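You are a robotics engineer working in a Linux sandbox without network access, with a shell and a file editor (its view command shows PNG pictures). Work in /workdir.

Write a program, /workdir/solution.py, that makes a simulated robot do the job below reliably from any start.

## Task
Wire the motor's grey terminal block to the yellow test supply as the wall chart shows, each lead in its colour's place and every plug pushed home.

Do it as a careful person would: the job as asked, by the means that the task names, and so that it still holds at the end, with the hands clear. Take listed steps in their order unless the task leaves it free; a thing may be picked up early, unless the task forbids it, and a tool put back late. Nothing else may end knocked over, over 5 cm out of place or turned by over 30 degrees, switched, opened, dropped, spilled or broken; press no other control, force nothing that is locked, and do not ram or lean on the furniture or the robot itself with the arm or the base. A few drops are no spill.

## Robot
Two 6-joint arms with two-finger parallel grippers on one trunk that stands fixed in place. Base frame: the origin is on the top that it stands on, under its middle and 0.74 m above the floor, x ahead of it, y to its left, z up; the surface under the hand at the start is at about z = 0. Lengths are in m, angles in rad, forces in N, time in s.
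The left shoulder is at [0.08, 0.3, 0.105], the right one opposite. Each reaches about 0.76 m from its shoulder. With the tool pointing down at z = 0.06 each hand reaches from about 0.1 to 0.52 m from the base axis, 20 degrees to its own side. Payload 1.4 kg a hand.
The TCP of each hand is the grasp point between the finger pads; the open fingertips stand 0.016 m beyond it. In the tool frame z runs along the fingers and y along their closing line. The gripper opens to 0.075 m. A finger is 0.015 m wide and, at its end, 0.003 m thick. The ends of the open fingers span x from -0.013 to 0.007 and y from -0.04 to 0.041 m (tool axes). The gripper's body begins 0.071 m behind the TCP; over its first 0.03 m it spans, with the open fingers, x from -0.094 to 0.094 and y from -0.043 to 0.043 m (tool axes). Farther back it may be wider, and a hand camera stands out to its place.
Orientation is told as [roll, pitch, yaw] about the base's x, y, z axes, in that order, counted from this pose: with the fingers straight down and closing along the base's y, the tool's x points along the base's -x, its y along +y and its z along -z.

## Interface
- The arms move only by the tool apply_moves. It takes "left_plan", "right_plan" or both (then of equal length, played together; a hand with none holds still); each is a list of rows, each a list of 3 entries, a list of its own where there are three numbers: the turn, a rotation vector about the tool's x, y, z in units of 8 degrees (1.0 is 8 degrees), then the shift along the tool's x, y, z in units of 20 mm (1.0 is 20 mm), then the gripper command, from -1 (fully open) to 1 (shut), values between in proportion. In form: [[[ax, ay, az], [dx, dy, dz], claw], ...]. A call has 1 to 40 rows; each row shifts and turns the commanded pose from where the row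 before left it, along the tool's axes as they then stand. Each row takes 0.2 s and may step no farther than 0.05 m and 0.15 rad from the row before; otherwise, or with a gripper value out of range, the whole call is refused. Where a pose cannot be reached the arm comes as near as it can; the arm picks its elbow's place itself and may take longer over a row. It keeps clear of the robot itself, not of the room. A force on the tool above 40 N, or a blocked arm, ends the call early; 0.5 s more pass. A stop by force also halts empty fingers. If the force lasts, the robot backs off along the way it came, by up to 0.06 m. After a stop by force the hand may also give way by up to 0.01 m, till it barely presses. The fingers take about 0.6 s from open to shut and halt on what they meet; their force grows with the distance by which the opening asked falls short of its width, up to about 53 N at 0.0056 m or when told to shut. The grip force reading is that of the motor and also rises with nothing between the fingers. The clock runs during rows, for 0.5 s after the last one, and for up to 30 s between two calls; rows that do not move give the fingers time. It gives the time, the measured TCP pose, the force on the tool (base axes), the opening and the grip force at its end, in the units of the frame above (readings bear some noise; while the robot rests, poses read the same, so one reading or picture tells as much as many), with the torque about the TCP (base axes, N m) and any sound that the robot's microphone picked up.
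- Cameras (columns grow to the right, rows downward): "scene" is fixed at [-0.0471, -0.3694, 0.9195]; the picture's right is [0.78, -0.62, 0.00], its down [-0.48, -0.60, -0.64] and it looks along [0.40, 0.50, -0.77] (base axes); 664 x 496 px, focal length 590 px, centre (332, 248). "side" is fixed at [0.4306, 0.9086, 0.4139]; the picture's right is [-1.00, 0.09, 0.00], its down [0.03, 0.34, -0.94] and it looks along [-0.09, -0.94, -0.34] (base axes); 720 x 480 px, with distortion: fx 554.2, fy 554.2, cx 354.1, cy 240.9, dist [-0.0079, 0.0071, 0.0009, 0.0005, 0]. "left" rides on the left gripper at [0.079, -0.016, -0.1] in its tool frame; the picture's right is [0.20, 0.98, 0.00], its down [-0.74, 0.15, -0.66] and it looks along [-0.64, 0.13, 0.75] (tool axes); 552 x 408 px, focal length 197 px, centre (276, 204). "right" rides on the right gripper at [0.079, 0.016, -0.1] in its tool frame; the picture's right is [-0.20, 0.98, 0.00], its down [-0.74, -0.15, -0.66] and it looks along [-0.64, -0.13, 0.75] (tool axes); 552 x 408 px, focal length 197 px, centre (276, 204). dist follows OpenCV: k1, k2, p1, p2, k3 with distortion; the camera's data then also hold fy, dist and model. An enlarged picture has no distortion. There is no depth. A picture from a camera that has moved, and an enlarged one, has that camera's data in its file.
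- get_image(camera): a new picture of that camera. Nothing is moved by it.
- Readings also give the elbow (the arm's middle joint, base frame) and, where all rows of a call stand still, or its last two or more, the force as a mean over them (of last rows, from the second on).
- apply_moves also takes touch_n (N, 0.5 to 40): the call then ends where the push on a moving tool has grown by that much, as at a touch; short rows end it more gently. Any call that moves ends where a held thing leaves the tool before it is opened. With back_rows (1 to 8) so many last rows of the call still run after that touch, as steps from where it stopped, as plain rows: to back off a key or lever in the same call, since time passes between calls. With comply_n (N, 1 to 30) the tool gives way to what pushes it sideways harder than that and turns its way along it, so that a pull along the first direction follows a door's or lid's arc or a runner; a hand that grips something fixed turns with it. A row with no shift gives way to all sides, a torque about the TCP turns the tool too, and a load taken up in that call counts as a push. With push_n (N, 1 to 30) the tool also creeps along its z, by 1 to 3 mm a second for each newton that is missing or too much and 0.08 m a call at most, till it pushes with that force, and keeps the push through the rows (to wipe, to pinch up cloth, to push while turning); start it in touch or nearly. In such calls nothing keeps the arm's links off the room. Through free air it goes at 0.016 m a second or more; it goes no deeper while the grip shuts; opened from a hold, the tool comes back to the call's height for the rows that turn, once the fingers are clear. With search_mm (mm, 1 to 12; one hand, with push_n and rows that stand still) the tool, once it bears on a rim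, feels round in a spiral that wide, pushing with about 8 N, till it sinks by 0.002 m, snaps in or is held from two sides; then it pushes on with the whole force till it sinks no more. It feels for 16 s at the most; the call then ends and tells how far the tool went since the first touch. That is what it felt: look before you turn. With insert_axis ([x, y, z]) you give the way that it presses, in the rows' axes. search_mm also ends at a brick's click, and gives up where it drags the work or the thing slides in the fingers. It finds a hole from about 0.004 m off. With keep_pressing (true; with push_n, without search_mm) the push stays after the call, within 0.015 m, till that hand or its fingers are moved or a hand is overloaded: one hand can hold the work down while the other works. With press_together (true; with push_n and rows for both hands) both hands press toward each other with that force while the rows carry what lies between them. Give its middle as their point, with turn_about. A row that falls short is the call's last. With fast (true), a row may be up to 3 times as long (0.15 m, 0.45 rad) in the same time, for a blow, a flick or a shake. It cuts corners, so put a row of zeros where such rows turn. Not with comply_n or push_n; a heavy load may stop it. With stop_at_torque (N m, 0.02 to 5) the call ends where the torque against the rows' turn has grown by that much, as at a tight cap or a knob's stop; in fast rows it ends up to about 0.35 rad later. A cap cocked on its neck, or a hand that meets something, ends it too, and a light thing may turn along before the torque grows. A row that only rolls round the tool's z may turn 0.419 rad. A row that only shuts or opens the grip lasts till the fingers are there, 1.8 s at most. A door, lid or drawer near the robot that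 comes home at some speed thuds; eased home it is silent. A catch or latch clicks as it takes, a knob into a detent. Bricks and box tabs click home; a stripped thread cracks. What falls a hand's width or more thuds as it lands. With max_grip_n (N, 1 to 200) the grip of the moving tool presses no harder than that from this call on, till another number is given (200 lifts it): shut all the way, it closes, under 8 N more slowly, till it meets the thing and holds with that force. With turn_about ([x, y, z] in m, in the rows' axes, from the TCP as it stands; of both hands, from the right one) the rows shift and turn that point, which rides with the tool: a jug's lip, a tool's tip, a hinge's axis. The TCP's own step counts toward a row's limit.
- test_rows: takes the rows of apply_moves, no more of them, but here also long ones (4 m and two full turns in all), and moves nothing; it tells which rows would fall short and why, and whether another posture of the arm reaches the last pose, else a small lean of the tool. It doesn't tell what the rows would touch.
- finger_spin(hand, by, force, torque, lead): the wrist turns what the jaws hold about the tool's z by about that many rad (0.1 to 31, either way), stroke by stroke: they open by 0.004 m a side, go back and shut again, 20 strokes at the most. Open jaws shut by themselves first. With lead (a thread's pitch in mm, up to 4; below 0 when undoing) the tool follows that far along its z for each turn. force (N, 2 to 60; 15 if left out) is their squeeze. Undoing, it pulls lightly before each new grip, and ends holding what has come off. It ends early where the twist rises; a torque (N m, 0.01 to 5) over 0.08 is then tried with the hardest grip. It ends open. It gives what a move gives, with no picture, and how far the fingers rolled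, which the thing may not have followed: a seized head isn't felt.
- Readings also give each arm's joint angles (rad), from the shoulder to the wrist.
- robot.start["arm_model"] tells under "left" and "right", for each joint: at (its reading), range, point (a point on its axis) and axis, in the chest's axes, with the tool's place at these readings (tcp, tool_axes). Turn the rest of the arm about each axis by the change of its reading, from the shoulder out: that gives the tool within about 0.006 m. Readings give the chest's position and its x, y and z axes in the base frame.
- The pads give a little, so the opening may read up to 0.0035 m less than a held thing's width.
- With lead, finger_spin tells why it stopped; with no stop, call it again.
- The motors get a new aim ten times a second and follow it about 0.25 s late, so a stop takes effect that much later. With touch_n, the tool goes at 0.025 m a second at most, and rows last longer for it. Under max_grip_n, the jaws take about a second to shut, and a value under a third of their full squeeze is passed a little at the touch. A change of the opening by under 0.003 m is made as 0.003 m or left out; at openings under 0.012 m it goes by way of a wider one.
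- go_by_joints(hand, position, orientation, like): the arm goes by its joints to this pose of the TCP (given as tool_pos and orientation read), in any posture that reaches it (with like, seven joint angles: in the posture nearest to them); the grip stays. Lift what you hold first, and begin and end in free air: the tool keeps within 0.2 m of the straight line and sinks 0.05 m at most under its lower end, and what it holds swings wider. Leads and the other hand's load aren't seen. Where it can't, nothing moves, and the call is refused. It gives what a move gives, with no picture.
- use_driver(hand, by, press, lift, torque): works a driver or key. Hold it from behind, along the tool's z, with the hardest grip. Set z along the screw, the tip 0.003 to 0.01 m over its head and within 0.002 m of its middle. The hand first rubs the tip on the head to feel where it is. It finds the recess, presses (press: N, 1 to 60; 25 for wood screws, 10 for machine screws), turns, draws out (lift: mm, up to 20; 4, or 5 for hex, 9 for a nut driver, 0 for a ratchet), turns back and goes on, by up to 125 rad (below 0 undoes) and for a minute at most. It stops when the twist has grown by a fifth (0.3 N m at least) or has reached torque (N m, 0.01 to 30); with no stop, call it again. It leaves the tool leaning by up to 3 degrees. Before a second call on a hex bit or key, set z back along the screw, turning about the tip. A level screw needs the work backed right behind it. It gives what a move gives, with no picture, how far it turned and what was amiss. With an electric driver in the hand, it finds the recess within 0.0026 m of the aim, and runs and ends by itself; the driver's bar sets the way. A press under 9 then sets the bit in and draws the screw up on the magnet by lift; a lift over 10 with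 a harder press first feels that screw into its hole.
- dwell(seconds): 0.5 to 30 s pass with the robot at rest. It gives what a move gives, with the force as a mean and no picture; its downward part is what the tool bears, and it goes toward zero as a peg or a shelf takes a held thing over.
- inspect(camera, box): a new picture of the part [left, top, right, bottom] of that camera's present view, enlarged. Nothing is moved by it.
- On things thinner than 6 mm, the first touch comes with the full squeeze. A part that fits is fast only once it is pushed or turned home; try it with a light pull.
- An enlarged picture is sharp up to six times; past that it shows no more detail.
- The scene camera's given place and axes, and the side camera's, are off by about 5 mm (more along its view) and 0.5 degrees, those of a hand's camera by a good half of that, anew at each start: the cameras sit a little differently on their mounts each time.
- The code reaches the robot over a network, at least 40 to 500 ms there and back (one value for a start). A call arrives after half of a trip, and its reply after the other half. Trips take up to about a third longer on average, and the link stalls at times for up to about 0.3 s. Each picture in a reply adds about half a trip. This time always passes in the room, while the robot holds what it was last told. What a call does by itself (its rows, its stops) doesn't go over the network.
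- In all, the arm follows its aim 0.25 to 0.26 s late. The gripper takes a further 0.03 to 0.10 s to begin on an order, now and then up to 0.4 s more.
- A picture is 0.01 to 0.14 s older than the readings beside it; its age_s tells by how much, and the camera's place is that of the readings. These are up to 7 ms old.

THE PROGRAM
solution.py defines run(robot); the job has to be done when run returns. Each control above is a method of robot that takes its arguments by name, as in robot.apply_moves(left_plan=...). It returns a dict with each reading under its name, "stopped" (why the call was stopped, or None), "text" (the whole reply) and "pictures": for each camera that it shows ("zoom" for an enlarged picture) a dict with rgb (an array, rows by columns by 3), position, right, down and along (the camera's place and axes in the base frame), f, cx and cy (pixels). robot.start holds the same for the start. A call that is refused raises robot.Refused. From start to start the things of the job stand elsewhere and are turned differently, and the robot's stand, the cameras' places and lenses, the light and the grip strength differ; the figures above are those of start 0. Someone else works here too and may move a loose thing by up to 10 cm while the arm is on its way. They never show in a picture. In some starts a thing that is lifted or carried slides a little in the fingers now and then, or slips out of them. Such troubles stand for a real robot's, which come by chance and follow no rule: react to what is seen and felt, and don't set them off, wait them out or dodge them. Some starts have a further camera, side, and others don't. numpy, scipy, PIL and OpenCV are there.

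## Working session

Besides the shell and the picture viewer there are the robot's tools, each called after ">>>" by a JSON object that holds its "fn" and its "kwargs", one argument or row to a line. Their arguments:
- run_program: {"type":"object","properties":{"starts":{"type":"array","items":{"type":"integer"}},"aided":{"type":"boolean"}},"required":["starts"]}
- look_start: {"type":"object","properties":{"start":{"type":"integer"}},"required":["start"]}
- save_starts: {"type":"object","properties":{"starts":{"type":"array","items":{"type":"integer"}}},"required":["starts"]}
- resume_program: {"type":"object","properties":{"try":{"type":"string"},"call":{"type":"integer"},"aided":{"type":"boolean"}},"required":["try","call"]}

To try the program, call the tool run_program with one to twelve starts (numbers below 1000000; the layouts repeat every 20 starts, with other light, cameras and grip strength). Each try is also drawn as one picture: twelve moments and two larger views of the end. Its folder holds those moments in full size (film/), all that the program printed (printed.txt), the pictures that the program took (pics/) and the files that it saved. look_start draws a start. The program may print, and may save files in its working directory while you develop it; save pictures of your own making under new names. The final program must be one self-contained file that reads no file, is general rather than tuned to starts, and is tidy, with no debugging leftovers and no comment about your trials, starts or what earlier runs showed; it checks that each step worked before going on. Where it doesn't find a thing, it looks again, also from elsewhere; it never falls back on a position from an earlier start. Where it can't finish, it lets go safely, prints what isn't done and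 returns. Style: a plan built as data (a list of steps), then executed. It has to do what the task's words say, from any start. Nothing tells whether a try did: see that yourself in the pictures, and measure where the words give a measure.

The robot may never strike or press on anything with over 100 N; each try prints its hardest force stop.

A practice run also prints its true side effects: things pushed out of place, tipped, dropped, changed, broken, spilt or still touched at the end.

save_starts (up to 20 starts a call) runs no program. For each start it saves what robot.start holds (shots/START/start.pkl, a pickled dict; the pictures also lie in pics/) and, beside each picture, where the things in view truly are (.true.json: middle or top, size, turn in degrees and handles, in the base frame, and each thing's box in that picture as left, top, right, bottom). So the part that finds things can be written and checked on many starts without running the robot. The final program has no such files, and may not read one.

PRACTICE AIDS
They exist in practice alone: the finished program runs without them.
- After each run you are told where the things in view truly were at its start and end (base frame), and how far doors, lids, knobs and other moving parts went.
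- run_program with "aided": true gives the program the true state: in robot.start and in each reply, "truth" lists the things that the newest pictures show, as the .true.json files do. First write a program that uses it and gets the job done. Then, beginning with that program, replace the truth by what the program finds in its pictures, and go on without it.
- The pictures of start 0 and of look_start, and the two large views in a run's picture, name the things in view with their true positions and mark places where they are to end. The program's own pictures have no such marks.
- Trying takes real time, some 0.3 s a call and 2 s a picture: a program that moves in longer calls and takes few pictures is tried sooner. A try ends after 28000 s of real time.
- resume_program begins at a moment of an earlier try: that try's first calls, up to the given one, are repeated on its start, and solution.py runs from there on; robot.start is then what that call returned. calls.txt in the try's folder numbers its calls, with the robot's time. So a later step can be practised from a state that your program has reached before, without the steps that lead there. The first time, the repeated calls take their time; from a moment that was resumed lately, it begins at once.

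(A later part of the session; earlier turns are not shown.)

```bash
cd /workdir && cat src/g_handler.py
```

```text
# ---------------------------------------------------------------------------- handling the leads

Grasp = namedtuple('Grasp', 'cost joints opening tilt')
Find = namedtuple('Find', 'plug grasp clutter crossed')
EASY, PIN_HOLD, THINNEST = 1.5, BODY_LENGTH + 0.011, 0.0003


def axes_around(axis):
    """Steep tool axes whose fingers close across this axis, and the axis' tilt in their plane."""
    first = unit(np.cross(UP, axis) + [1e-3, 0, 0])
    swing, tilt = grid(np.radians(np.arange(0, 360, 10)), np.radians(np.arange(-180, 180, 7.5)))
    y = unit(np.outer(np.cos(swing), first) + np.outer(np.sin(swing), np.cross(axis, first)))
    across = np.cross(y, axis)
    axes = stack(np.outer(np.sin(tilt), axis) + np.cos(tilt)[:, None] * across, y,
                 np.outer(np.cos(tilt), axis) - np.sin(tilt)[:, None] * across)
    steep = axes[:, 2, 2] < -0.7
    return Rotation.from_matrix(axes[steep]).as_matrix(), tilt[steep]


def spaced(points, gap, count):
    """The first points that keep this gap from one another."""
    chosen = []
    for point in points:
        if len(chosen) < count and all(np.linalg.norm((point - other)[:2]) > gap for other in chosen):
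            chosen.append(point)
    return chosen


class Handler(Worker):
    """Picks plugs up, and moves leads by their cords."""

    def __init__(self, robot, hand):
        super().__init__(robot, hand)
        self.held = self.cord_side = self.tail = None
        self.tried = defaultdict(list)

    def anchor(self, colour):
        """Where the lead is plugged in, or None."""
        names = [name for name, plugged in self.bench.plugged.items() if plugged == colour]
        return self.bench.socket(names[0]) + 0.011 * UP if names else None

    def tension(self, points, trail=0.0):
        """How far the points lie beyond what the lead easily spans, held so far from its loose end."""
        if self.tail is None:
            return np.zeros(points.shape[:-1])
        return np.maximum(np.linalg.norm(points - self.tail, axis=-1) - 0.8 * (CORD_LENGTH - trail), 0)

    def crowding(self, points, colour, reach):
        """How near the leads of other colours lie to each of the points, from 0 to 1."""
        leads = np.vstack([self.leads[other] for other in COLOURS if other != colour] + [[9, 9, 9]])
        return np.maximum(1 - cKDTree(leads[:, :2]).query(points[..., :2])[0] / reach, 0)

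    def failures(self, colour, part, points):
        """How often this part of the lead was reached for at each of the points, and still lies there."""
        return sum(np.linalg.norm((points - other)[..., :2], axis=-1) < 0.015 for other in self.tried[colour, part])

    def clutter(self, views, middle, reach):
        """The views' masks, and for each colour the points that its lead takes up."""
        paints = [paint(view, self.white, view.scale(middle)) for view in views]
        points = {colour: hull(views, [masks[colour] for masks in paints], middle, reach) for colour in COLOURS}
        return paints, {colour: some[self.bench.space(some) > 0.003] for colour, some in points.items()}

    def examine(self, colour, guess):
        """The plug near the guess with its best grasp, or None if there is no plug."""
        for count in (3, 4):
            views = self.look_around(guess, 0.055, count)
            if len(views) < 2:
                continue
            paints, clutter = self.clutter(views, guess, 0.05)
            plug, quality, sure = fit_plug(views, [masks[colour] for masks in paints], guess)
            if quality < 0.5:
                return None
            if quality > 0.66 and sure > 0.7:
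                for own in {colour, 'black'}:
                    clutter[own] = clutter[own][~np.any([plug.covers(view, clutter[own]) for view in views], 0)]
                if abs(plug.axis[2]) < 0.15 and plug.middle[2] < BODY_RADIUS + 0.006:
                    plug = Plug(np.r_[plug.middle[:2], BODY_RADIUS], unit(plug.axis * [1, 1, 0]), plug.boss)
                points = np.vstack(list(clutter.values()))
                over = from_segment(points, plug.along(0) + 0.007 * UP, plug.tip() + 0.004 * UP) < 0.006
                return Find(plug, self.plan_grasp(plug, points, HOLD), points, over.sum() > 8)
            guess = plug.middle
        return None

    def trouble_with(self, colour, find):
        """How hard the plug is to take; infinite if it has no grasp, or has resisted twice."""
        failures = self.failures(colour, 'rear', find.plug.middle)
        if not find.grasp or failures > 1:
            return np.inf
        return find.grasp.cost + 1.5 * find.crossed + 3 * find.plug.axis[2] + 2 * failures

    def find_plugs(self, colour, count):
        """The lead's loose plugs at so many of the guessed places, up to one that is easy to take."""
        known = [self.bench.socket(name) for name in self.bench.plugged]
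        finds, loose = [], 2 if self.anchor(colour) is None else 1
        for guess in self.guesses[colour][:count]:
            find = self.examine(colour, guess)
            if find and all(np.linalg.norm((find.plug.middle - other)[:2]) > 0.012 for other in known):
                known.append(find.plug.middle)
                finds.append(find)
                if len(finds) == loose or self.trouble_with(colour, find) < EASY:
                    break
        return sorted(finds, key=lambda find: self.trouble_with(colour, find))

    def best_grasp(self, point, axes, tilts, cost, clutter, openings, clear=0.0):
        """Of the tool's axes with the pads at the point, the cheapest with room for the fingers.

        Clutter within clear of their middle plane stays untouched when they shut.
        """
        arm = self.arm
        places = point - apply(axes, PAD)
        ends = stack(*grid(FINGER[0, 1:3], (-0.01, 0.01), FINGER[0, 0]))
        sunk = np.maximum(-(places[:, None] + ends @ np.swapaxes(axes, 1, 2))[..., 2].min(1), 0)
        places = places + sunk[:, None] * UP
        q = arm.inverse(places, axes)
        margin = np.minimum(arm.margin(q), arm.margin(arm.inverse(places + 0.03 * UP, axes)))
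        cost = (cost + 2 * (1 + axes[:, 2, 2]) + 2 * np.abs(axes[:, 2, 1]) + 150 * sunk
                + 5 * np.maximum(0.12 - margin, 0) + 3 * np.maximum(1.1 - q[:, 2], 0))
        best = None
        usable = np.flatnonzero((margin > 0.04) & (sunk < 0.0035))
        for k, (worse, opening) in product(usable[np.argsort(cost[usable])][:150], enumerate(openings)):
            outline = arm.outline(q[k], opening)
            room = min(self.bench.clearance(outline), outline[-len(PALM):, 2].min() - 0.012)
            local = (clutter - places[k]) @ axes[k]
            caught = np.sum(fingers_meet(local, opening, 0.0015) & (np.abs(local[:, 1]) > clear))
            total = cost[k] + 0.4 * worse + caught / 10 + 300 * max(0.005 - room, 0)
            if room > 0.0015 and caught < 28 and (best is None or total < best.cost):
                best = Grasp(total, q[k], opening, tilts[k])
        return best

    def plan_grasp(self, plug, clutter, hold):
        """How to take the plug so far from its rear, or None."""
        axes, tilts = axes_around(plug.axis)
        sideways, facing = np.abs(axes[:, :, 1] @ plug.boss), np.cross(axes[:, :, 1], plug.axis) @ plug.boss
        boss = plug.outlet() - np.outer((0, 0.004, 0.008), plug.boss) + np.sign(hold - BOSS_FROM_REAR) * 0.0024 * plug.axis
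        cost = 1.0 * fingers_meet((boss - plug.along(hold)) @ axes + PAD, 0.02, 0).any(1) * (sideways > 0.4)
        if hold == PIN_HOLD:
            return self.best_grasp(plug.along(hold), axes, tilts, 2 * cost + (tilts > 0), clutter, (0.021,))
        cost += (0.25 * np.abs(tilts - 0.26) + 1.5 * np.maximum(-1.3 - tilts, 0) + 0.8 * (1 - sideways)
                 + 3 * np.maximum(facing - 0.6, 0))
        fit = (tilts > -1.6) & (tilts < 1.85)
        return self.best_grasp(plug.along(hold), axes[fit], tilts[fit], cost[fit], clutter, (0.026, 0.021), 0.004)

    def way_up(self, q):
        """The steepest way up that keeps in the plane of the fingers."""
        closing = self.arm.forward(q)[1][:, 1]
        return unit(UP - closing[2] * closing)

    def reach_for(self, grasp):
        self.arm.grip(grasp.opening)
        self.approach(grasp.joints, 0.07 * self.way_up(grasp.joints), stop=0.03)

    def close_on(self, q):
        """From just above, bring the open fingers down to q and shut them; returns the width."""
        arm, up = self.arm, self.way_up(q)
        place, axes = arm.forward(q)
        goal = place + axes @ PAD
        arm.settle(arm.shifted(q, 0.026 * up))
        for within, above in ((0.001, 0.006), (0.0006, -0.005 if goal[2] < 0.011 else 0)):
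            arm.trim(PAD, goal, up, within)
            arm.glide(arm.line(arm.aim, up * ((goal - arm.place_of(PAD))[2] / up[2] + above), step=0.006))
        return arm.grip(0, 20)

    def rise(self, height, aside=0 * UP):
        """Lift the fingers' ends to this height."""
        q = self.arm.joints()
        lift = max(height - self.arm.place_of(PAD)[2], 0.005)
        self.arm.glide(self.arm.line(q, lift * self.way_up(q) + aside))

    def take(self, colour, find):
        """Grip the plug by its rear end."""
        arm, plug, grasp = self.arm, find.plug, find.grasp
        self.reach_for(grasp)
        view = self.camera.zoom(plug.middle, 0.035)
        seen, quality = refit_plug(view, paint(view, self.white, view.scale(plug.middle))[colour], plug)
        if quality < 0.45:
            raise Trouble('the plug has moved')
        place, axes = arm.forward(grasp.joints)
        spin = from_vector(np.cross(plug.axis, seen.axis))
        q = arm.inverse(seen.along(HOLD) + spin @ (place - plug.along(HOLD)), spin @ axes)
        if arm.margin(q) < 0.01:
            raise Trouble('the plug is out of reach')
        self.close_on(q)
        self.check_grip()
        arm.grip(0)
        self.carry(colour, plug.middle)
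        self.cord_side = plug.boss @ axes[:, 1]
        self.take_hold(held_plug(np.array([grasp.tilt, 0, 0, HOLD, 0])))

    def pick(self, colour, find):
        """Take the plug and lift it, drawing it from under a cord that crosses it."""
        self.tried[colour, 'rear'].append(find.plug.middle)
        self.take(colour, find)
        back = -0.045 * find.plug.axis * [1, 1, 0]
        if find.crossed and self.bench.clearance(self.arm.outline(self.arm.aim, 0.013) + back + 0.015 * UP) > 0.005:
            self.rise(find.plug.middle[2] + 0.015, back)
        self.rise(max(0.09, find.plug.middle[2] + 0.05))
        self.check_grip()
        self.tried[colour, 'rear'].pop()

    def carry(self, colour, place):
        """Note that the lead is held at its end that lay here, and where its other end is."""
        self.guesses[colour] = [guess for guess in self.guesses[colour] if np.linalg.norm((guess - place)[:2]) > 0.03]
        self.colour, self.tail = colour, self.anchor(colour)
        if self.tail is None and self.guesses[colour]:
            self.tail = self.guesses[colour][0]

    def take_hold(self, held):
        self.held = held
        self.load = np.array([held.tip(), held.along(BODY_LENGTH)])

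    def check_grip(self):
        if not 0.0095 < self.arm.reading('grip_width') < 0.0142:
            raise Trouble('the plug is not between the fingers')

    def follow_cord(self, colour, plug):
        """The lead's points and how far along it they lie from the plug, or from a loose end."""
        points, anchor = self.leads[colour], self.anchor(colour)
        if len(points) < 10:
            raise Trouble('the lead is not found')
        gaps = distance_matrix(points, points)
        steps = gaps * np.where(gaps > 0.012, 3, 1)

        def along(start):
            away = np.linalg.norm((points - start)[:, :2], axis=1)
            return away.min() + dijkstra(steps, indices=np.argmin(away))

        if plug:
            return points, along(plug.outlet())
        reach = along(points[np.argmax((gaps < 0.1).sum(1))] if anchor is None else anchor)
        return points, along(points[np.argmax(reach * (reach < 1.2 * CORD_LENGTH))])

    def plan_pinch(self, colour, guess):
        """How to take the cord near the guess, or None."""
        views = self.look_around(guess, 0.05, count=4)
        if len(views) < 2:
            return None
        clutter = self.clutter(views, guess, 0.04)[1]
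        own, grasps = clutter.pop(colour), []
        away = np.linalg.norm((own - guess) * [1, 1, 0.5], axis=1)
        for point in spaced(own[np.argsort(away)][:np.sum(away < 0.04)], 0.006, 12):
            near = own[np.linalg.norm((own - point) * [1, 1, 0.6], axis=1) < 0.009]
            middle = near.mean(0)
            spreads, ways = np.linalg.eigh(np.cov(near[:, :2].T, bias=True))
            if len(near) < 10 or spreads[0] > 0.0022 ** 2 or spreads[1] < 0.0035 ** 2:
                continue
            axis = np.r_[ways[:, 1], 0]
            others = np.vstack([*clutter.values(), own[np.abs((own - middle) @ np.cross(UP, axis)) > 0.006]])
            axes, tilts = axes_around(axis)
            cost = 20 * np.linalg.norm(middle - guess) + 4 * np.abs(axes[:, 2, 1])
            pad = np.r_[middle[:2], max(middle[2] - 0.004, BODY_RADIUS)]
            grasps.append(self.best_grasp(pad, axes, tilts, cost, others, (0.02,)))
        return min(filter(None, grasps), key=lambda grasp: grasp.cost, default=None)

    def cord_grasp(self, colour, plug):
        """How to take the cord near the plug or near a loose end, how far from that end, and where that is."""
        points, trails = self.follow_cord(colour, plug)
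        out = np.linalg.norm(points - self.arm.base, axis=1)
        cost = (10 * np.abs(trails - 0.06) + 100 * np.maximum(0.035 - trails, 0)
                + 60 * np.maximum(np.abs(out - 0.33) - 0.16, 0) + 100 * np.maximum(0.025 - self.bench.space(points), 0)
                + self.crowding(points, colour, 0.02) + self.failures(colour, 'cord', points))
        for guess in spaced(points[np.argsort(cost)], 0.03, 3):
            self.tried[colour, 'cord'].append(guess)
            grasp = self.plan_pinch(colour, guess)
            if grasp:
                trail = trails[np.argmin(np.linalg.norm(points - guess, axis=1))]
                return grasp, min(trail, CORD_LENGTH / 2), points[np.argmin(trails)]
        raise Trouble('the cord cannot be taken')

    def fetch(self, colour, finds):
        """Move a plug that cannot be taken by its rear into the open, by its pin or else by its cord."""
        for find in finds:
            grasp, trail, end = self.plan_grasp(find.plug, find.clutter, PIN_HOLD), 0.03, find.plug.middle
            if grasp and not self.failures(colour, 'pin', end):
                self.tried[colour, 'pin'].append(end)
                break
        else:
            turn_of = len(self.tried[colour, 'cord'])
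            grasp, trail, end = self.cord_grasp(colour, finds[turn_of % len(finds)].plug if finds else None)
        self.reach_for(grasp)
        if not THINNEST < self.close_on(grasp.joints) < 0.015:
            raise Trouble('the lead is not between the fingers')
        self.carry(colour, end)
        self.rise(min(trail, 0.08) + 0.08)
        self.lay_down(trail)

    def lay_down(self, trail=0.0):
        """Put down in the open the plug that is held, or that trails the fingers by so much; returns where."""
        arm, bench, colour = self.arm, self.bench, self.colour
        out, yaw, way = grid(np.arange(0.23, 0.39, 0.025), np.radians(np.arange(-90, 91, 6)), np.arange(8) * np.pi / 4)
        spots = arm.base + out[:, None] * level(yaw)
        hang = min(trail, 0.08)
        ends, above = spots + hang * level(way), spots + (hang + 0.06) * UP
        rest = np.vstack([self.leads[colour], arm.place_of(PAD)]).mean(0) if self.tail is None else self.tail
        axes = turn(2, yaw + arm.aim[5]) @ HANG
        low = 0.012 + 0 * yaw if self.held is None else np.maximum(0.012, 0.003 - axes[:, 2] @ (self.held.tip() - PAD))
        q = arm.inverse(ends + low[:, None] * UP - apply(axes, PAD), axes)
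        others = np.vstack([*self.guesses[colour], *self.tried[colour, 'rear'], *self.tried[colour, 'pin'], 9 * UP])
        cost = (40 * np.maximum(0.07 - bench.space(spots), 0) + 60 * np.maximum(0.05 - bench.space(ends), 0)
                + 3 * self.crowding(spots, colour, 0.06) + 30 * self.tension(above, trail)
                + 30 * np.maximum(0.07 - distance_matrix(spots, others).min(1), 0)
                + 3 * np.linalg.norm(spots - bench.middle(), axis=1) + np.linalg.norm(spots - arm.place_of(PAD), axis=1)
                - 0.5 * dot(level(way), unit(rest - spots)) + 20 * np.maximum(0.1 - arm.margin(q), 0))
        best = np.argmin(cost)
        self.guesses[colour].insert(0, spots[best] + BODY_RADIUS * UP)
        self.approach(q[best], above[best] - ends[best])
        self.let_go()
        return spots[best]

    def let_go(self):
        self.arm.relax()
        self.arm.grip(0.026)
        self.held, self.colour, self.load = None, None, np.zeros((0, 3))
        self.rise(max(0.09, self.arm.place_of(PAD)[2] + 0.04))

    def recover(self, snagged=False):
        """Lay down what the hand still holds, or else set it down where it is, and lift the hand.

        The end of a lead that has snagged is not taken again from where it is laid.
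        """
        arm, colour = self.arm, self.colour
        if colour and arm.reading('grip_width') > THINNEST:
            with suppress(Trouble, arm.robot.Refused):
                self.rise(0.12)
                spot = self.lay_down()
                for part in ('rear', 'rear', 'pin') * snagged:
                    self.tried[colour, part].append(spot)
                return
            with suppress(Trouble, arm.robot.Refused):
                arm.glide(arm.line(arm.joints(), -max(self.room(arm.joints(), layer=0), 0.002) * UP))
        with suppress(Trouble, arm.robot.Refused):
            self.let_go()
```

```bash
cd /workdir && cat src/c_view.py src/z_dev.py src/z_res.py res_cfg.py src/res_cfg.py 2>/dev/null; cat t25.py; cat summ.py; ls runs | tail -20
```

```text
# ---------------------------------------------------------------------------- pictures

WIDTH, HEIGHT = 552, 408
WIDE_BOX, HAND_BOX, HELD_BOX = (138, 20, 414, 224), (198, 120, 368, 246), (220, 124, 339, 212)
FINGERTIPS = np.array([[0.007, -0.039, 0.014], [0.007, 0.039, 0.014]])


class View:
    """A picture and the place and axes (right, down, along) of its camera."""

    def __init__(self, picture):
        self.rgb, self.focal = picture['rgb'], picture['f']
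        self.centre = np.array([picture['cx'], picture['cy']]) - 0.5
        self.place = np.array(picture['position'])
        self.axes = stack(picture['right'], picture['down'], picture['along'])
        self.read = None

    def moved(self, place, axes):
        view = copy(self)
        view.place, view.axes = place, axes
        return view

    def project(self, points):
        local = (points - self.place) @ self.axes
        return self.centre + self.focal * local[..., :2] / np.maximum(local[..., 2:], 1e-3)

    def slopes(self, pixels):
        return (pixels - self.centre) / self.focal

    def rays(self, pixels):
        slopes = self.slopes(pixels)
        return unit(stack(slopes[..., 0], slopes[..., 1], 1.0) @ self.axes.T)

    def at_height(self, pixels, height):
        rays = self.rays(pixels)
        return self.place + rays * (height - self.place[2]) / np.minimum(rays[..., 2:], -1e-3)

    def scale(self, point):
        """Pixels to the metre at this point."""
        return self.focal / ((point - self.place) @ self.axes[:, 2])


def sample(image, pixels, outside=0.0):
    """The image's values at pixels of any shape."""
    flat = np.asarray(pixels, np.float32).reshape(-1, 2)
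    padded = np.pad(flat, ((0, 1024 - len(flat) % 1024), (0, 0))).reshape(-1, 1024, 2)
    values = cv2.remap(image, padded, None, cv2.INTER_LINEAR, borderValue=(outside,) * 4)
    return values.reshape(-1, *image.shape[2:])[:len(flat)].reshape(pixels.shape[:-1] + image.shape[2:])


def blur(image, sigma):
    return cv2.GaussianBlur(image.astype(np.float32), (0, 0), sigma)


class Camera:
    """The camera on a hand."""

    def __init__(self, arm):
        self.arm = arm
        self.whole = View(arm.reply['pictures'][arm.hand])
        place, axes = arm.read_pose()
        self.nominal = (self.whole.place - place) @ axes, axes.T @ self.whole.axes
        self.errors = np.zeros(6)

    def mount(self, errors=None):
        """The camera's place and axes in the tool frame."""
        errors = self.errors if errors is None else errors
        return self.nominal[0] + errors[:3], self.nominal[1] @ from_vector(errors[3:])

    def pose(self, q, errors=None):
        place, axes = self.arm.forward(q)
        offset, turned = self.mount(errors)
        return place + apply(axes, offset), axes @ turned

    def take(self, box):
        view = View(self.arm.robot.inspect(camera=self.arm.hand, box=[int(v) for v in box])['pictures']['zoom'])
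        axes = view.axes @ self.nominal[1].T
        view.read = self.arm.inverse(view.place - axes @ self.nominal[0], axes)
        return self.placed(view)

    def placed(self, view):
        """The view with its camera where the calibration puts it."""
        return view.moved(*self.pose(view.read + self.arm.error(view.read)))

    def zoom(self, point, half_height):
        """An enlarged picture around a point."""
        self.whole.place, self.whole.axes = self.pose(self.arm.joints())
        half = np.clip(half_height * self.whole.scale(point), HEIGHT / 12, HEIGHT / 2)
        half = np.array([half * WIDTH / HEIGHT, half])
        middle = np.clip(self.whole.project(point), half, np.array([WIDTH, HEIGHT]) - half)
        return self.take(np.round(np.r_[middle - half, middle + half]))


def dark_spots(view, height, radius):
    """The middles of the dark round spots of about this radius on a level surface."""
    grey = blur(view.rgb[..., :2].mean(2), 0.6)
    size = int(4 * radius * view.focal / (view.place[2] - height)) | 1
    ground = cv2.morphologyEx(grey, cv2.MORPH_CLOSE, np.ones((size, size), np.uint8))
    spots = []
    for limit in (0.55, 0.7, 0.85):
        for outline in cv2.findContours(np.uint8(grey < limit * ground), cv2.RETR_LIST, cv2.CHAIN_APPROX_NONE)[0]:
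            if len(outline) < 14:
                continue
            points = view.at_height(outline[:, 0].astype(float), height)
            weights = np.linalg.lstsq(stack(2 * points[:, 0], 2 * points[:, 1], 1.0),
                                      dot(points[:, :2], points[:, :2]), rcond=None)[0]
            middle = np.r_[weights[:2], height]
            radii = np.linalg.norm(points - middle, axis=1)
            if not 0.7 < radii.mean() / radius < 1.3 or radii.std() > 0.04 * radius + 0.35 / view.scale(middle):
                continue
            circle = radii.mean() * level(np.linspace(0, 2 * np.pi, 24, endpoint=False))
            hole, dark, around = (sample(grey, view.project(middle + k * circle)) for k in (0.1, 0.7, 1.4))
            if np.percentile(around, 20) > 1.2 * max(np.percentile(dark, 80), 1.1 * hole.mean()) and all(
                    np.linalg.norm(middle - spot) > radius for spot in spots):
                spots.append(middle)
    return np.array(spots).reshape(-1, 3)


def fingertips(views):
    """The picture slopes of the two open fingertips, which alone stay dark in all views."""
    grey = blur(np.percentile([view.rgb.mean(2) for view in views], 85, axis=0), 0.7)
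    tips = []
    for left, right in ((0, WIDTH // 2), (WIDTH // 2, WIDTH)):
        part = grey[HEIGHT // 2:, left:right]
        limit = (np.percentile(part, 2) + np.median(part)) / 2
        count, labels, stats, _ = cv2.connectedComponentsWithStats(np.uint8(part < limit))
        if count < 2:
            raise Trouble('the fingertips are not seen')
        rows, columns = np.nonzero(labels == 1 + np.argmax(stats[1:, cv2.CC_STAT_AREA]))
        tips.append([left + columns[rows <= rows.min() + 2].mean(), HEIGHT // 2 + rows.min() - 0.5])
    return views[0].slopes(np.array(tips))




import sys; sys.path.insert(0,'/workdir')
import harness
main=run
def run(robot):
    robot=harness.Logged(robot); harness.trace(globals(),robot)
    try: dev(robot)
    except Exception:
        import traceback; robot.say(traceback.format_exc())
    robot.say('END',robot.wall,harness.time.time()-robot.t0,harness.time.process_time())
def dev(robot): main(robot)
TIME_LIMIT=3400
import sys,pickle; sys.path.insert(0,'/workdir')
import harness
exec(open('/workdir/res_cfg.py').read())
def run(robot):
    robot=harness.Logged(robot); harness.trace(globals(),robot)
    try:
        robot.start=harness.load('/workdir/runs/'+RUN)[0][2]
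        S=pickle.load(open('/workdir/runs/'+RUN+'/state.pkl','rb'))
        w=Wirer(robot,'left'); asked=w.arm.aim-w.arm.error(w.arm.aim-w.arm.error(w.arm.aim))
        w.arm.errors=S['err']; w.camera.errors=S['cam']; w.white=S['white']; w.arm.aim=asked+w.arm.error(asked); w.arm.opening=0.026
        w.bench.supply.pose,w.bench.block.pose=S['rows'][:2]
        for p in S['rows'][2:]:
            r=Row(4,RACK_PITCH,RACK_TOP,RACK_HOLE); r.pose=p; r.proven=True; w.bench.racks.append(r)
        w.guesses={c:[] for c in COLOURS}
        dev(w)
    except Exception:
        import traceback; robot.say(traceback.format_exc())
    robot.say('END',robot.wall,harness.time.time()-robot.t0,harness.time.process_time())
RUN='024_start48'
def dev(w):
    for c,n in WIRING[:2]: w.bench.plugged[n]=c; w.visits[n]=1
    w.home.add('F2'); w.once_home.add('F2'); w.arm.opening=0
    w.survey()
    globals()['TRIES']=8
    execute(w,WIRING[:2])
import harness, cv2, numpy as np, sys
def sheet(run,rows,size=(300,240),gamma=0.6):
    c=harness.load('runs/'+run); fs=harness.pic_files('runs/'+run,c)
    def one(i):
        im=cv2.resize(cv2.imread(fs[i]),size); im=(255*(im/255.)**gamma).astype(np.uint8); cv2.putText(im,str(i),(4,18),0,0.6,(0,0,255),2); return im
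    cv2.imwrite('v/a.png',np.vstack([np.hstack([one(i) for i in ids]) for ids in rows]))
if __name__=='__main__': sheet(sys.argv[1],eval(sys.argv[2]))
"""compact story of a run: python3 summ.py 021_start30"""
import sys,re
for run in sys.argv[1:]:
    print('==',run); line=''
    for l in open('runs/%s/dev.txt'%run):
        m=re.match(r'\[(\d+) t(\d+) p(\d+)\] +(.*)',l)
        if not m: continue
        k,t,p,s=m.groups()
        if s.startswith('> wire') and re.search(r': CHECK\(\S+ \S+\)$',line): line+=' '+s[8:-1].split()[1]+':'
        elif s.startswith('> wire'): print(line); line='[%s t%s p%s] %s:'%(k,t,p,s[8:-1])
        elif s.startswith('> survey'): line+=' S'
        elif s.startswith('> examine'): line+=' e'
        elif s.startswith('> pick'):
            m=re.search(r'Plug\(\[(.*?)\] ax\[(.*?)\].*Grasp\((.*?)\)( CROSSED)?',s); line+=' PICK@%s(%s %s%s)'%(k,','.join(m[1].replace('.','').split()),m[3],' X' if m[4] else '')
        elif s.startswith('> fetch'):
            m=re.search(r'Plug\(\[(.*?)\]',s); line+=' FETCH@%s(%s)'%(k,','.join(m[1].replace('.','').split()) if m else '')
        elif s.startswith('close_on'): line+=' w%.1f'%(1e3*float(s.split('->')[1]))
        elif s.startswith('fit_held'):
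            m=re.search(r'Held\(a(\S+).*\) (\S+)\)',s); line+=' %.0f'%float(m[1])+('?' if float(m[2])<.5 else '')
        elif s.startswith('> pivot'): line+=' P%.0f'%(57.3*float(s[9:-1]))
        elif s.startswith('loosen'): line+='g%.0f'%float(s.split()[-1])
        elif s.startswith('> insert'): line+=' INS@%s'%k
        elif s.startswith('> peck'): line+=' *'
        elif s.startswith('> plan_pinch'): line+=' c'
        elif s.startswith('covered') and 'True' in s: line+=' COVERED'
        elif s.startswith('press') and len(s.split(')')[0].split())>2 and not s.split(')')[0].endswith(' 0'): line+='~'
        elif s.startswith('fit_standing'): line+='(%s)'%s.split('GAP ')[-1].strip()
        elif s.startswith(('raised_plug','> mend')): line+=' RAISED'
        elif s.startswith('! apply_moves') and 'pop' in s: line+=' POP'
        elif s.startswith('END'): line+=' END t'+t
        elif s.startswith('> sweep'): line+=' SWEEP'
        elif s.startswith('> check'): line+=' CHECK'
        elif s.startswith('DONE'): line+=' DONE'
        elif s.startswith('TROUBLE'): line+=' !!@%s %s;'%(k,s[11:][:70])
        elif s.startswith('REFUSED'): line+=' !!@%s %s;'%(k,s[:70])
    print(line)
022_start36
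022_start37
022_start38
022_start39
022_start40
022_start41
022_start42
022_start43
023_start40
024_start44
024_start45
024_start46
024_start47
024_start48
024_start49
024_start50
024_start51
025_start48
026_start48
027_start48
```

```bash
cd /workdir && python3 summ.py 024_start48 025_start48 027_start48 | cut -c1-260; grep -n "" runs/024_start48/dev.txt | sed -n '/> wire.*B1/,/CHECK\|fit_standing/p' | cut -c1-170 | head -90
```

```text
== 024_start48
 S
[76 t113 p38] black F2: e PICK@83(195,14,6 c1.22 o0.021 t-82) w11.8 -84 P16g10 13 INS@115 13 13 13 * DONE CHECK(-0.5 0.74)
[165 t230 p54] black B1: S e PICK@207(218,372,6 c0.44 o0.026 t90) w12.2 89 P24g9 28 INS@241 27 27 28 * DONE CHECK(2.8 0.64)(2.3 0.69)
[293 t403 p92] black B1: CHECK(2.4 0.63)(2.4 0.69) RAISED !!@307 wire the plug is out of reach;
[310 t428 p97] black B1: CHECK(2.6 0.69)(2.7 0.69) RAISED PICK@320(420,31,58 c0.07 o0.026 t15) !!@324 pick the plug is out of reach;
[327 t450 p102] black B1: CHECK(2.6 0.70)(2.4 0.69) RAISED PICK@337(420,30,57 c0.07 o0.026 t15) !!@341 pick the plug is out of reach;
[344 t473 p107] green E: e PICK@351(247,27,6 c0.34 o0.026 t90) w11.8 89 P16g9 16 INS@386 16 16 16 * 16 * DONE CHECK(-0.5 0.78)
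[450 t605 p126] blue N: e e PICK@464(277,-125,6 c0.87 o0.026 t105) w12.0 100 P16g9 14 INS@506 13 14 14 * DONE CHECK(-0.2 0.76)
[550 t735 p145] brown F1: e PICK@557(212,-32,6 c0.34 o0.026 t90) w11.8 88 P16g9 17 INS@593 18 18 18 *~ DONE CHECK(-0.5 0.82)
[639 t857 p161] brown L: S e PICK@672(209,245,6 c0.99 o0.026 t-90) w12.2 -91 P16g9 15 INS@705 15 15 15 * 14 * DONE CHECK(-0.4 0.75)
[766 t1012 p196] blue B2: e S e FETCH@806(132,252,6) w2.9
[825 t1096 p218] blue B2: e S e FETCH@865(260,174,6) w3.2
[881 t1177 p240] blue B2: e S e FETCH@930() c w1.3
[956 t1296 p270] blue B2: e S e PICK@996(246,201,6 c1.01 o0.026 t-68) w11.8 -68 P16g8 13 P28g9 24 INS@1046 24 24 24 * 24 * 24 * 24 *~ DONE CHECK(-0.3 0.81)
[1158 t1542 p315] green FR: e PICK@1165(455,401,6 c0.35 o0.026 t90) w11.8 91 P36g9 38 INS@1201 37 37 COVERED SWEEP 37 37 COVERED SWEEP 38 38 COVERED SWEEP 38 37 38 * 38 *~ DONE CHECK(-0.6 0.79)
[1334 t1769 p348] black B1: CHECK(2.7 0.62)(2.6 0.63) RAISED PICK@1344(420,30,57 c0.07 o0.026 t15) !!@1348 pick the plug is out of reach;
[1351 t1792 p353] black B1: CHECK(2.6 0.63)(2.5 0.62) RAISED PICK@1361(420,30,57 c0.07 o0.026 t15) !!@1365 pick the plug is out of reach;
[1368 t1814 p358] black B1: CHECK(2.6 0.61)(2.5 0.62) RAISED PICK@1378(420,30,57 c0.07 o0.026 t15) !!@1382 pick the plug is out of reach;
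[1385 t1837 p363] black B1: CHECK(2.5 0.61)(2.6 0.63) RAISED PICK@1395(419,30,57 c0.07 o0.026 t15) !!@1399 pick the plug is out of reach;
[1402 t1859 p368] black B1: CHECK(2.8 0.63)(2.6 0.62) RAISED PICK@1412(420,30,57 c0.07 o0.026 t15) !!@1416 pick the plug is out of reach;
[1419 t1881 p373] black B1: CHECK(2.7 0.61)(2.6 0.62) RAISED PICK@1429(419,30,57 c0.07 o0.026 t15) !!@1433 pick the plug is out of reach;
[1436 t1904 p378] black B1: CHECK(2.5 0.62)(2.5 0.62) RAISED PICK@1446(420,30,57 c0.07 o0.026 t15) !!@1450 pick the plug is out of reach;
[1453 t1926 p383] black B1: CHECK(2.9 0.63)(2.7 0.62) RAISED PICK@1463(419,30,58 c0.07 o0.026 t15) !!@1467 pick the plug is out of reach;
[1470 t1948 p388] black B1: CHECK(2.6 0.63)(2.8 0.63) RAISED PICK@1480(419,30,58 c0.07 o0.026 t15) !!@1484 pick the plug is out of reach;
[1487 t1971 p393] black B1: CHECK(2.6 0.63)(2.6 0.62) RAISED PICK@1497(420,30,57 c0.07 o0.026 t15) !!@1501 pick the plug is out of reach;
[1504 t1994 p398] black B1: CHECK(2.6 0.63)(2.6 0.62) RAISED PICK@1514(420,30,57 c0.07 o0.026 t15) !!@1518 pick the plug is out of reach;
[1521 t2016 p403] black B1: CHECK(2.6 0.63)(2.6 0.63) RAISED PICK@1531(420,30,57 c0.07 o0.026 t15) !!@1535 pick the plug is out of reach; END t2041
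== 025_start48
 S
[31 t438 p18] black B1: CHECK(2.6 0.69)(2.5 0.68) RAISED PICK@41(420,30,57 c0.07 o0.026 t15) w12.0 POP 16 INS@54 14 14 17 * DONE CHECK(3.0 0.70)(2.9 0.70)
[104 t529 p36] black F2: CHECK(-0.4 0.72) B1: CHECK(2.8 0.70)(2.8 0.70) RAISED PICK@119(419,30,58 c0.07 o0.026 t15) w11.8 POP 16 INS@136 17 17 17 * 17 * DONE CHECK(2.7 0.70)(2.4 0.69)
[195 t639 p59] black F2: CHECK(-0.1 0.72) B1: CHECK(2.6 0.70)(2.3 0.69) RAISED PICK@210(420,30,57 c0.10 o0.026 t15) w12.2 POP 18 INS@229 15 16 COVERED SWEEP 16 16 COVERED SWEEP 15 15 COVERED SWEEP 14 15 15 * DONE CHECK(3.0 0.69)(2.9 0.68)
[336 t818 p93] black F2: CHECK(-0.4 0.70) B1: CHECK(2.9 0.69)(2.8 0.68) RAISED PICK@351(419,30,58 c0.07 o0.026 t15) w12.2 POP 16? INS@366 17 16 17 * DONE CHECK(2.4 0.69)(2.5 0.69)
[417 t918 p113] black F2: CHECK(-0.6 0.71) B1: CHECK(2.2 0.69)(2.5 0.70) RAISED PICK@432(420,30,57 c0.07 o0.026 t15) w12.0 POP 13 INS@448 18 18 18 * DONE CHECK(3.0 0.70)(2.6 0.68)
[502 t1021 p133] black F2: CHECK(-0.4 0.72) B1: CHECK(2.9 0.71)(2.9 0.69) RAISED PICK@517(419,30,58 c0.07 o0.026 t15) w12.0 POP 17 INS@535 17 17 17 * 16 * 17 * 13 *~ DONE CHECK(2.6 0.69)(2.3 0.69)
[643 t1185 p162] black F2: CHECK(-0.2 0.70) END t1195
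== 027_start48
 S
[31 t438 p18] black B1: CHECK(2.6 0.69)(2.5 0.69) RAISED PICK@41(420,30,57 c0.07 o0.026 t15) w12.2 POP
[61 t485 p23] black F2: CHECK(-0.3 0.74) B1: CHECK(1.4 0.26)(-0.1 0.25) e PICK@83(177,99,6 c0.77 o0.026 t-75) w12.0 -87 P16g9 24 INS@116 24 24 24 * 24 *~~~ DONE CHECK(4.8 0.70)(4.8 0.70)
[181 t647 p50] black B1: CHECK(4.8 0.70)(4.8 0.70) RAISED PICK@191(420,31,60 c0.07 o0.026 t15) w12.2 POP
[209 t689 p55] black F2: CHECK(-0.4 0.74) B1: CHECK(1.4 0.26)(-0.3 0.24) e PICK@231(191,105,6 c0.34 o0.026 t90 X) w12.0 91 P24g8 25 INS@268 25 25 25 *~ DONE CHECK(2.6 0.72)(2.0 0.73)
[322 t850 p79] black B1: CHECK(2.5 0.73)(2.4 0.72) RAISED PICK@332(419,30,57 c0.14 o0.026 t-7) w11.8 POP
[352 t896 p84] black F2: CHECK(-0.5 0.73) B1: CHECK(0.5 0.27)(-0.2 0.25) e e S e PICK@426(156,148,6 c0.77 o0.026 t-75) w11.8 -76 P16g9 12 INS@461 11 !!@466 insert the socket cannot be reached with the plug held like this;
[472 t1071 p126] black B1: CHECK(0.7 0.28)(0.7 0.24) e PICK@489(175,90,14 c0.43 o0.026 t98) w11.8 88 P24g9 29 INS@521 29 29 29 *~ DONE CHECK(3.0 0.72)(2.6 0.72)
[578 t1223 p148] black B1: CHECK(3.0 0.72)(2.6 0.72) RAISED PICK@588(419,31,57 c0.07 o0.026 t15) w12.0 POP
[609 t1267 p153] black F2: CHECK(-0.4 0.74) END t1277
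63:[165 t230 p54] > wire (black B1)
64:[165 t230 p54]  > survey ()
65:[191 t259 p70] {'brown': [[214, -35], [237, 261]], 'blue': [[144, 269], [279, -124]], 'black': [[226, 374]], 'green': [[249, 28], [432, 388]]}
66:[191 t259 p70]  > examine (black [0.2263 0.3739 0.0194])
67:[198 t273 p73]   fit_plug ((V70 V71 V72) (. . .) [0.2263 0.3739 0.0194]) -> (Plug([218. 371.   9.] ax[-0.84 -0.55  0.02] boss[-0.5  0.8 -0.3]) 0.7312 0.5778717) 
68:[207 t290 p77]   fit_plug ((V73 V74 V75 V76) (. . . .) [0.2178 0.3712 0.0086]) -> (Plug([218. 372.   8.] ax[-0.81 -0.58 -0.01] boss[-0.5  0.7 -0.5]) 0.7437 0.7927741) 
69:[207 t290 p77]  examine  -> Find(Plug([218. 372.   6.] ax[-0.81 -0.58 -0.  ] boss[-0.5  0.7 -0.5]) Grasp(c0.44 o0.026 t90)) 
70:[207 t290 p77]  > pick (black Find(Plug([218. 372.   6.] ax[-0.81 -0.58 -0.  ] boss[-0.5  0.7 -0.5]) Grasp(c0.44 o0.026 t90)))
71:[211 t297 p78]   refit_plug (V77 . Plug([218. 372.   6.] ax[-0.81 -0.58 -0.  ] boss[-0.5  0.7 -0.5])) -> (Plug([219. 372.   6.] ax[-0.84 -0.55  0.  ] boss[-0.5  0.7 -0
72:[213 t302 p78]    settle () -> None bias [ 7. -3.  0.  1. -3. -9.] off [ 2. -4.  4. -4. -2. -4.]
73:[214 t303 p78]    trim () -> False at [-0.   0.1 25.6]
74:[218 t307 p78]    trim () -> True at [ 0.1 -1.   4.2]
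75:[220 t311 p78]   close_on ([ 0.4598 -0.0705  2.3417  0.8703  0.      0.1178]) -> 0.0122 
76:[222 t314 p78]  > turn_upright (B1)
77:[223 t314 p79]   fit_held ((V78) (.) .) -> (Held(a88.8 rear[-9.6  0.7 10.9] tip[39.4  1.  11.9]) 0.5746) 
78:[223 t314 p79]   > pivot (0.4189)
79:[223 t314 p79]    plan_pivot at [0.24 0.35] in [-0. -1.]
80:[226 t321 p79]    loosen () -> None 9.0
81:[241 t338 p80]   fit_held ((V79) (.) .) -> (Held(a28.0 rear[-7.8  0.6  7.2] tip[15.1  0.5 50.5]) 0.6127) 
82:[241 t338 p80]  > insert (B1)
83:[245 t350 p80]   settle () -> None bias [-3.  8.  3.  5.  0.  3.] off [ 2.  4. -1.  2.  3. -2.]
84:[246 t350 p81]   fit_held ((V80) (.) .) -> (Held(a27.3 rear[-7.4  0.4  6.5] tip[15.1  0.5 50.1]) 0.5844) 
85:[247 t350 p82]   fit_socket (V81 [0.4186 0.0302 0.0393] 0.006) -> ([0.4187 0.0314 0.0393] 0.867608) 
86:[249 t356 p82]   settle () -> None bias [ 0.  5. -0.  8. -3. -1.] off [ 2. -7.  4. -3. -3. -3.]
87:[250 t356 p83]   fit_held ((V80 V82) (. .) .) -> (Held(a27.4 rear[-7.5  0.5  6.7] tip[15.   0.4 50.2]) 0.5604) 
88:[251 t356 p84]   fit_socket (V83 [0.4187 0.0314 0.0393] 0.006) -> ([0.4181 0.0306 0.0393] 0.9522669) 
89:[252 t356 p85]   covered ([0.4181 0.0306 0.0393] (brown blue green)) -> False 
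90:[252 t356 p85]   > seek ([0.4181 0.0306 0.0393])
91:[254 t358 p85]    trim () -> True at [ 2.5 -0.9 21.4]
92:[255 t360 p85]    nod () -> None at [420.1  30.3   0.4]
93:[256 t360 p86]    fit_held ((V80 V82 V85) (. . .) .) -> (Held(a27.7 rear[-7.8  0.5  7. ] tip[15.   0.5 50.4]) 0.5521) 
94:[256 t360 p86]    > peck ([0.4181 0.0306 0.0393] 0.0033 [0. 0. 0.])
95:[257 t360 p87]     fit_socket (V86 [0.4181 0.0306 0.0393] 0.006) -> ([0.4183 0.0311 0.0393] 0.70777583) 
96:[262 t365 p87]     trim () -> True at [ 1.8 -1.1 12.2]
97:[263 t365 p88]     fit_socket (V87 [0.4183 0.0311 0.0393] 0.006) -> ([0.4181 0.0304 0.0393] 0.725091) 
98:[267 t368 p88]     trim () -> True at [ 2.  -1.1 12.1]
99:[268 t370 p88]     nod () -> None at [422.2  32.5   1.7]
100:[269 t372 p88]     press (8 0) -> False tip [-2.3 -0.5 -8.8] F [0.7, 0.5, 4.5]
101:[270 t373 p88]     press (13 0) -> False tip [ -3.6   0.1 -17.3] F [-0.6, 0.6, 8.7]
102:[271 t375 p88]     press (17 0) -> False tip [ -4.    0.2 -19.2] F [-1.5, 0.0, 14.0]
103:[272 t376 p88]     press (20 0) -> False tip [ -4.5   0.3 -21.7] F [-0.2, -1.8, 20.1]
104:[273 t377 p88]   ! apply_moves ['heard: snap']
105:[273 t377 p88]     press (24 0) -> True tip [ -6.    2.1 -25.5] F [0.9, -1.3, 23.6]
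106:[274 t378 p88]     press (22) -> False tip [ -5.7   1.4 -25. ] F [-1.2, -0.8, 22.7]
107:[275 t380 p88]     press (15) -> False tip [ -3.   -0.7 -22.7] F [-0.1, 0.9, 14.8]
108:[276 t382 p88]     press (6) -> False tip [ -1.3  -0.1 -20.8] F [-2.1, 1.4, 4.7]
109:[277 t384 p88]     press (0) -> False tip [ -0.2  -0.  -18.7] F [-2.1, 0.6, -0.4]
110:[278 t385 p88]     press (-3) -> False tip [  0.2   0.  -18.2] F [-2.4, 0.6, -4.6]
111:[279 t386 p88]     press (0) -> False tip [ -0.3  -0.2 -18.5] F [1.5, -0.7, -0.3]
112:[280 t387 p88]    peck  -> (True [ 0.0005  0.0003 -0.0152]) 
113:[280 t387 p88]   seek  -> True 
114:[280 t387 p88] DONE B1
115:[283 t390 p88]  > check (black B1)
116:[288 t396 p90]    fit_socket (V88 [0.4186 0.0302 0.0393] 0.003) -> ([0.4177 0.0317 0.0393] 0.30324277) 
117:[288 t396 p90]    fit_socket (V89 [0.4186 0.0302 0.0393] 0.003) -> ([0.4188 0.0316 0.0393] 0.38081345) 
118:[288 t396 p90]   fit_standing ((V88 V89) (. .) [0.4186 0.0302 0.0393]) -> (Plug([420.  31.  58.] ax[-0. -0. -1.] boss[0. 1. 0.]) 0.6388) GAP 2.8 0.64
123:[293 t403 p92] > wire (black B1)
124:[293 t403 p92]  > check (black B1)
125:[298 t411 p94]    fit_socket (V92 [0.4186 0.0302 0.0393] 0.003) -> ([0.4162 0.0301 0.0393] 0.29576054) 
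126:[298 t411 p94]    fit_socket (V93 [0.4186 0.0302 0.0393] 0.003) -> ([0.4189 0.0316 0.0393] 0.38091418) 
127:[298 t411 p94]   fit_standing ((V92 V93) (. .) [0.4186 0.0302 0.0393]) -> (Plug([421.  30.  57.] ax[-0. -0. -1.] boss[0. 1. 0.]) 0.6284) GAP 2.4 0.63
136:[310 t428 p97] > wire (black B1)
137:[310 t428 p97]  > check (black B1)
138:[315 t434 p99]    fit_socket (V97 [0.4186 0.0302 0.0393] 0.003) -> ([0.419  0.0305 0.0393] 0.29064497) 
139:[315 t434 p99]    fit_socket (V98 [0.4186 0.0302 0.0393] 0.003) -> ([0.4186 0.0315 0.0393] 0.38474917) 
140:[315 t434 p99]   fit_standing ((V97 V98) (. .) [0.4186 0.0302 0.0393]) -> (Plug([419.  31.  57.] ax[-0. -0. -1.] boss[0. 1. 0.]) 0.685) GAP 2.6 0.69
150:[327 t450 p102] > wire (black B1)
151:[327 t450 p102]  > check (black B1)
152:[332 t457 p104]    fit_socket (V102 [0.4186 0.0302 0.0393] 0.003) -> ([0.4182 0.0299 0.0393] 0.3018978) 
153:[332 t457 p104]    fit_socket (V103 [0.4186 0.0302 0.0393] 0.003) -> ([0.4186 0.0315 0.0393] 0.37150875) 
154:[332 t457 p104]   fit_standing ((V102 V103) (. .) [0.4186 0.0302 0.0393]) -> (Plug([420.  31.  57.] ax[-0. -0. -1.] boss[0. 1. 0.]) 0.6989) GAP 2.6 0.70
671:[1334 t1769 p348] > wire (black B1)
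672:[1334 t1769 p348]  > check (black B1)
673:[1339 t1775 p350]    fit_socket (V348 [0.4186 0.0302 0.0393] 0.003) -> ([0.4184 0.0303 0.0393] 0.29979613) 
674:[1339 t1775 p350]    fit_socket (V349 [0.4186 0.0302 0.0393] 0.003) -> ([0.4193 0.0315 0.0393] 0.3456347) 
675:[1339 t1775 p350]   fit_standing ((V348 V349) (. .) [0.4186 0.0302 0.0393]) -> (Plug([419.  30.  58.] ax[-0. -0. -1.] boss[0. 1. 0.]) 0.6175) GAP 2.7 0.62
685:[1351 t1792 p353] > wire (black B1)
686:[1351 t1792 p353]  > check (black B1)
687:[1356 t1798 p355]    fit_socket (V353 [0.4186 0.0302 0.0393] 0.003) -> ([0.4185 0.03   0.0393] 0.28164622) 
688:[1356 t1798 p355]    fit_socket (V354 [0.4186 0.0302 0.0393] 0.003) -> ([0.4188 0.0314 0.0393] 0.3575039) 
689:[1356 t1798 p355]   fit_standing ((V353 V354) (. .) [0.4186 0.0302 0.0393]) -> (Plug([419.  30.  57.] ax[-0. -0. -1.] boss[0. 1. 0.]) 0.6254) GAP 2.6 0.63
699:[1368 t1814 p358] > wire (black B1)
700:[1368 t1814 p358]  > check (black B1)
701:[1373 t1820 p360]    fit_socket (V358 [0.4186 0.0302 0.0393] 0.003) -> ([0.4187 0.0302 0.0393] 0.29678872) 
702:[1373 t1820 p360]    fit_socket (V359 [0.4186 0.0302 0.0393] 0.003) -> ([0.4189 0.0317 0.0393] 0.35335717) 
703:[1373 t1820 p360]   fit_standing ((V358 V359) (. .) [0.4186 0.0302 0.0393]) -> (Plug([419.  30.  57.] ax[-0. -0. -1.] boss[0. 1. 0.]) 0.6104) GAP 2.6 0.61
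713:[1385 t1837 p363] > wire (black B1)
714:[1385 t1837 p363]  > check (black B1)
715:[1390 t1842 p365]    fit_socket (V363 [0.4186 0.0302 0.0393] 0.003) -> ([0.4189 0.0302 0.0393] 0.27885744) 
716:[1390 t1842 p365]    fit_socket (V364 [0.4186 0.0302 0.0393] 0.003) -> ([0.4187 0.0314 0.0393] 0.34638485) 
```

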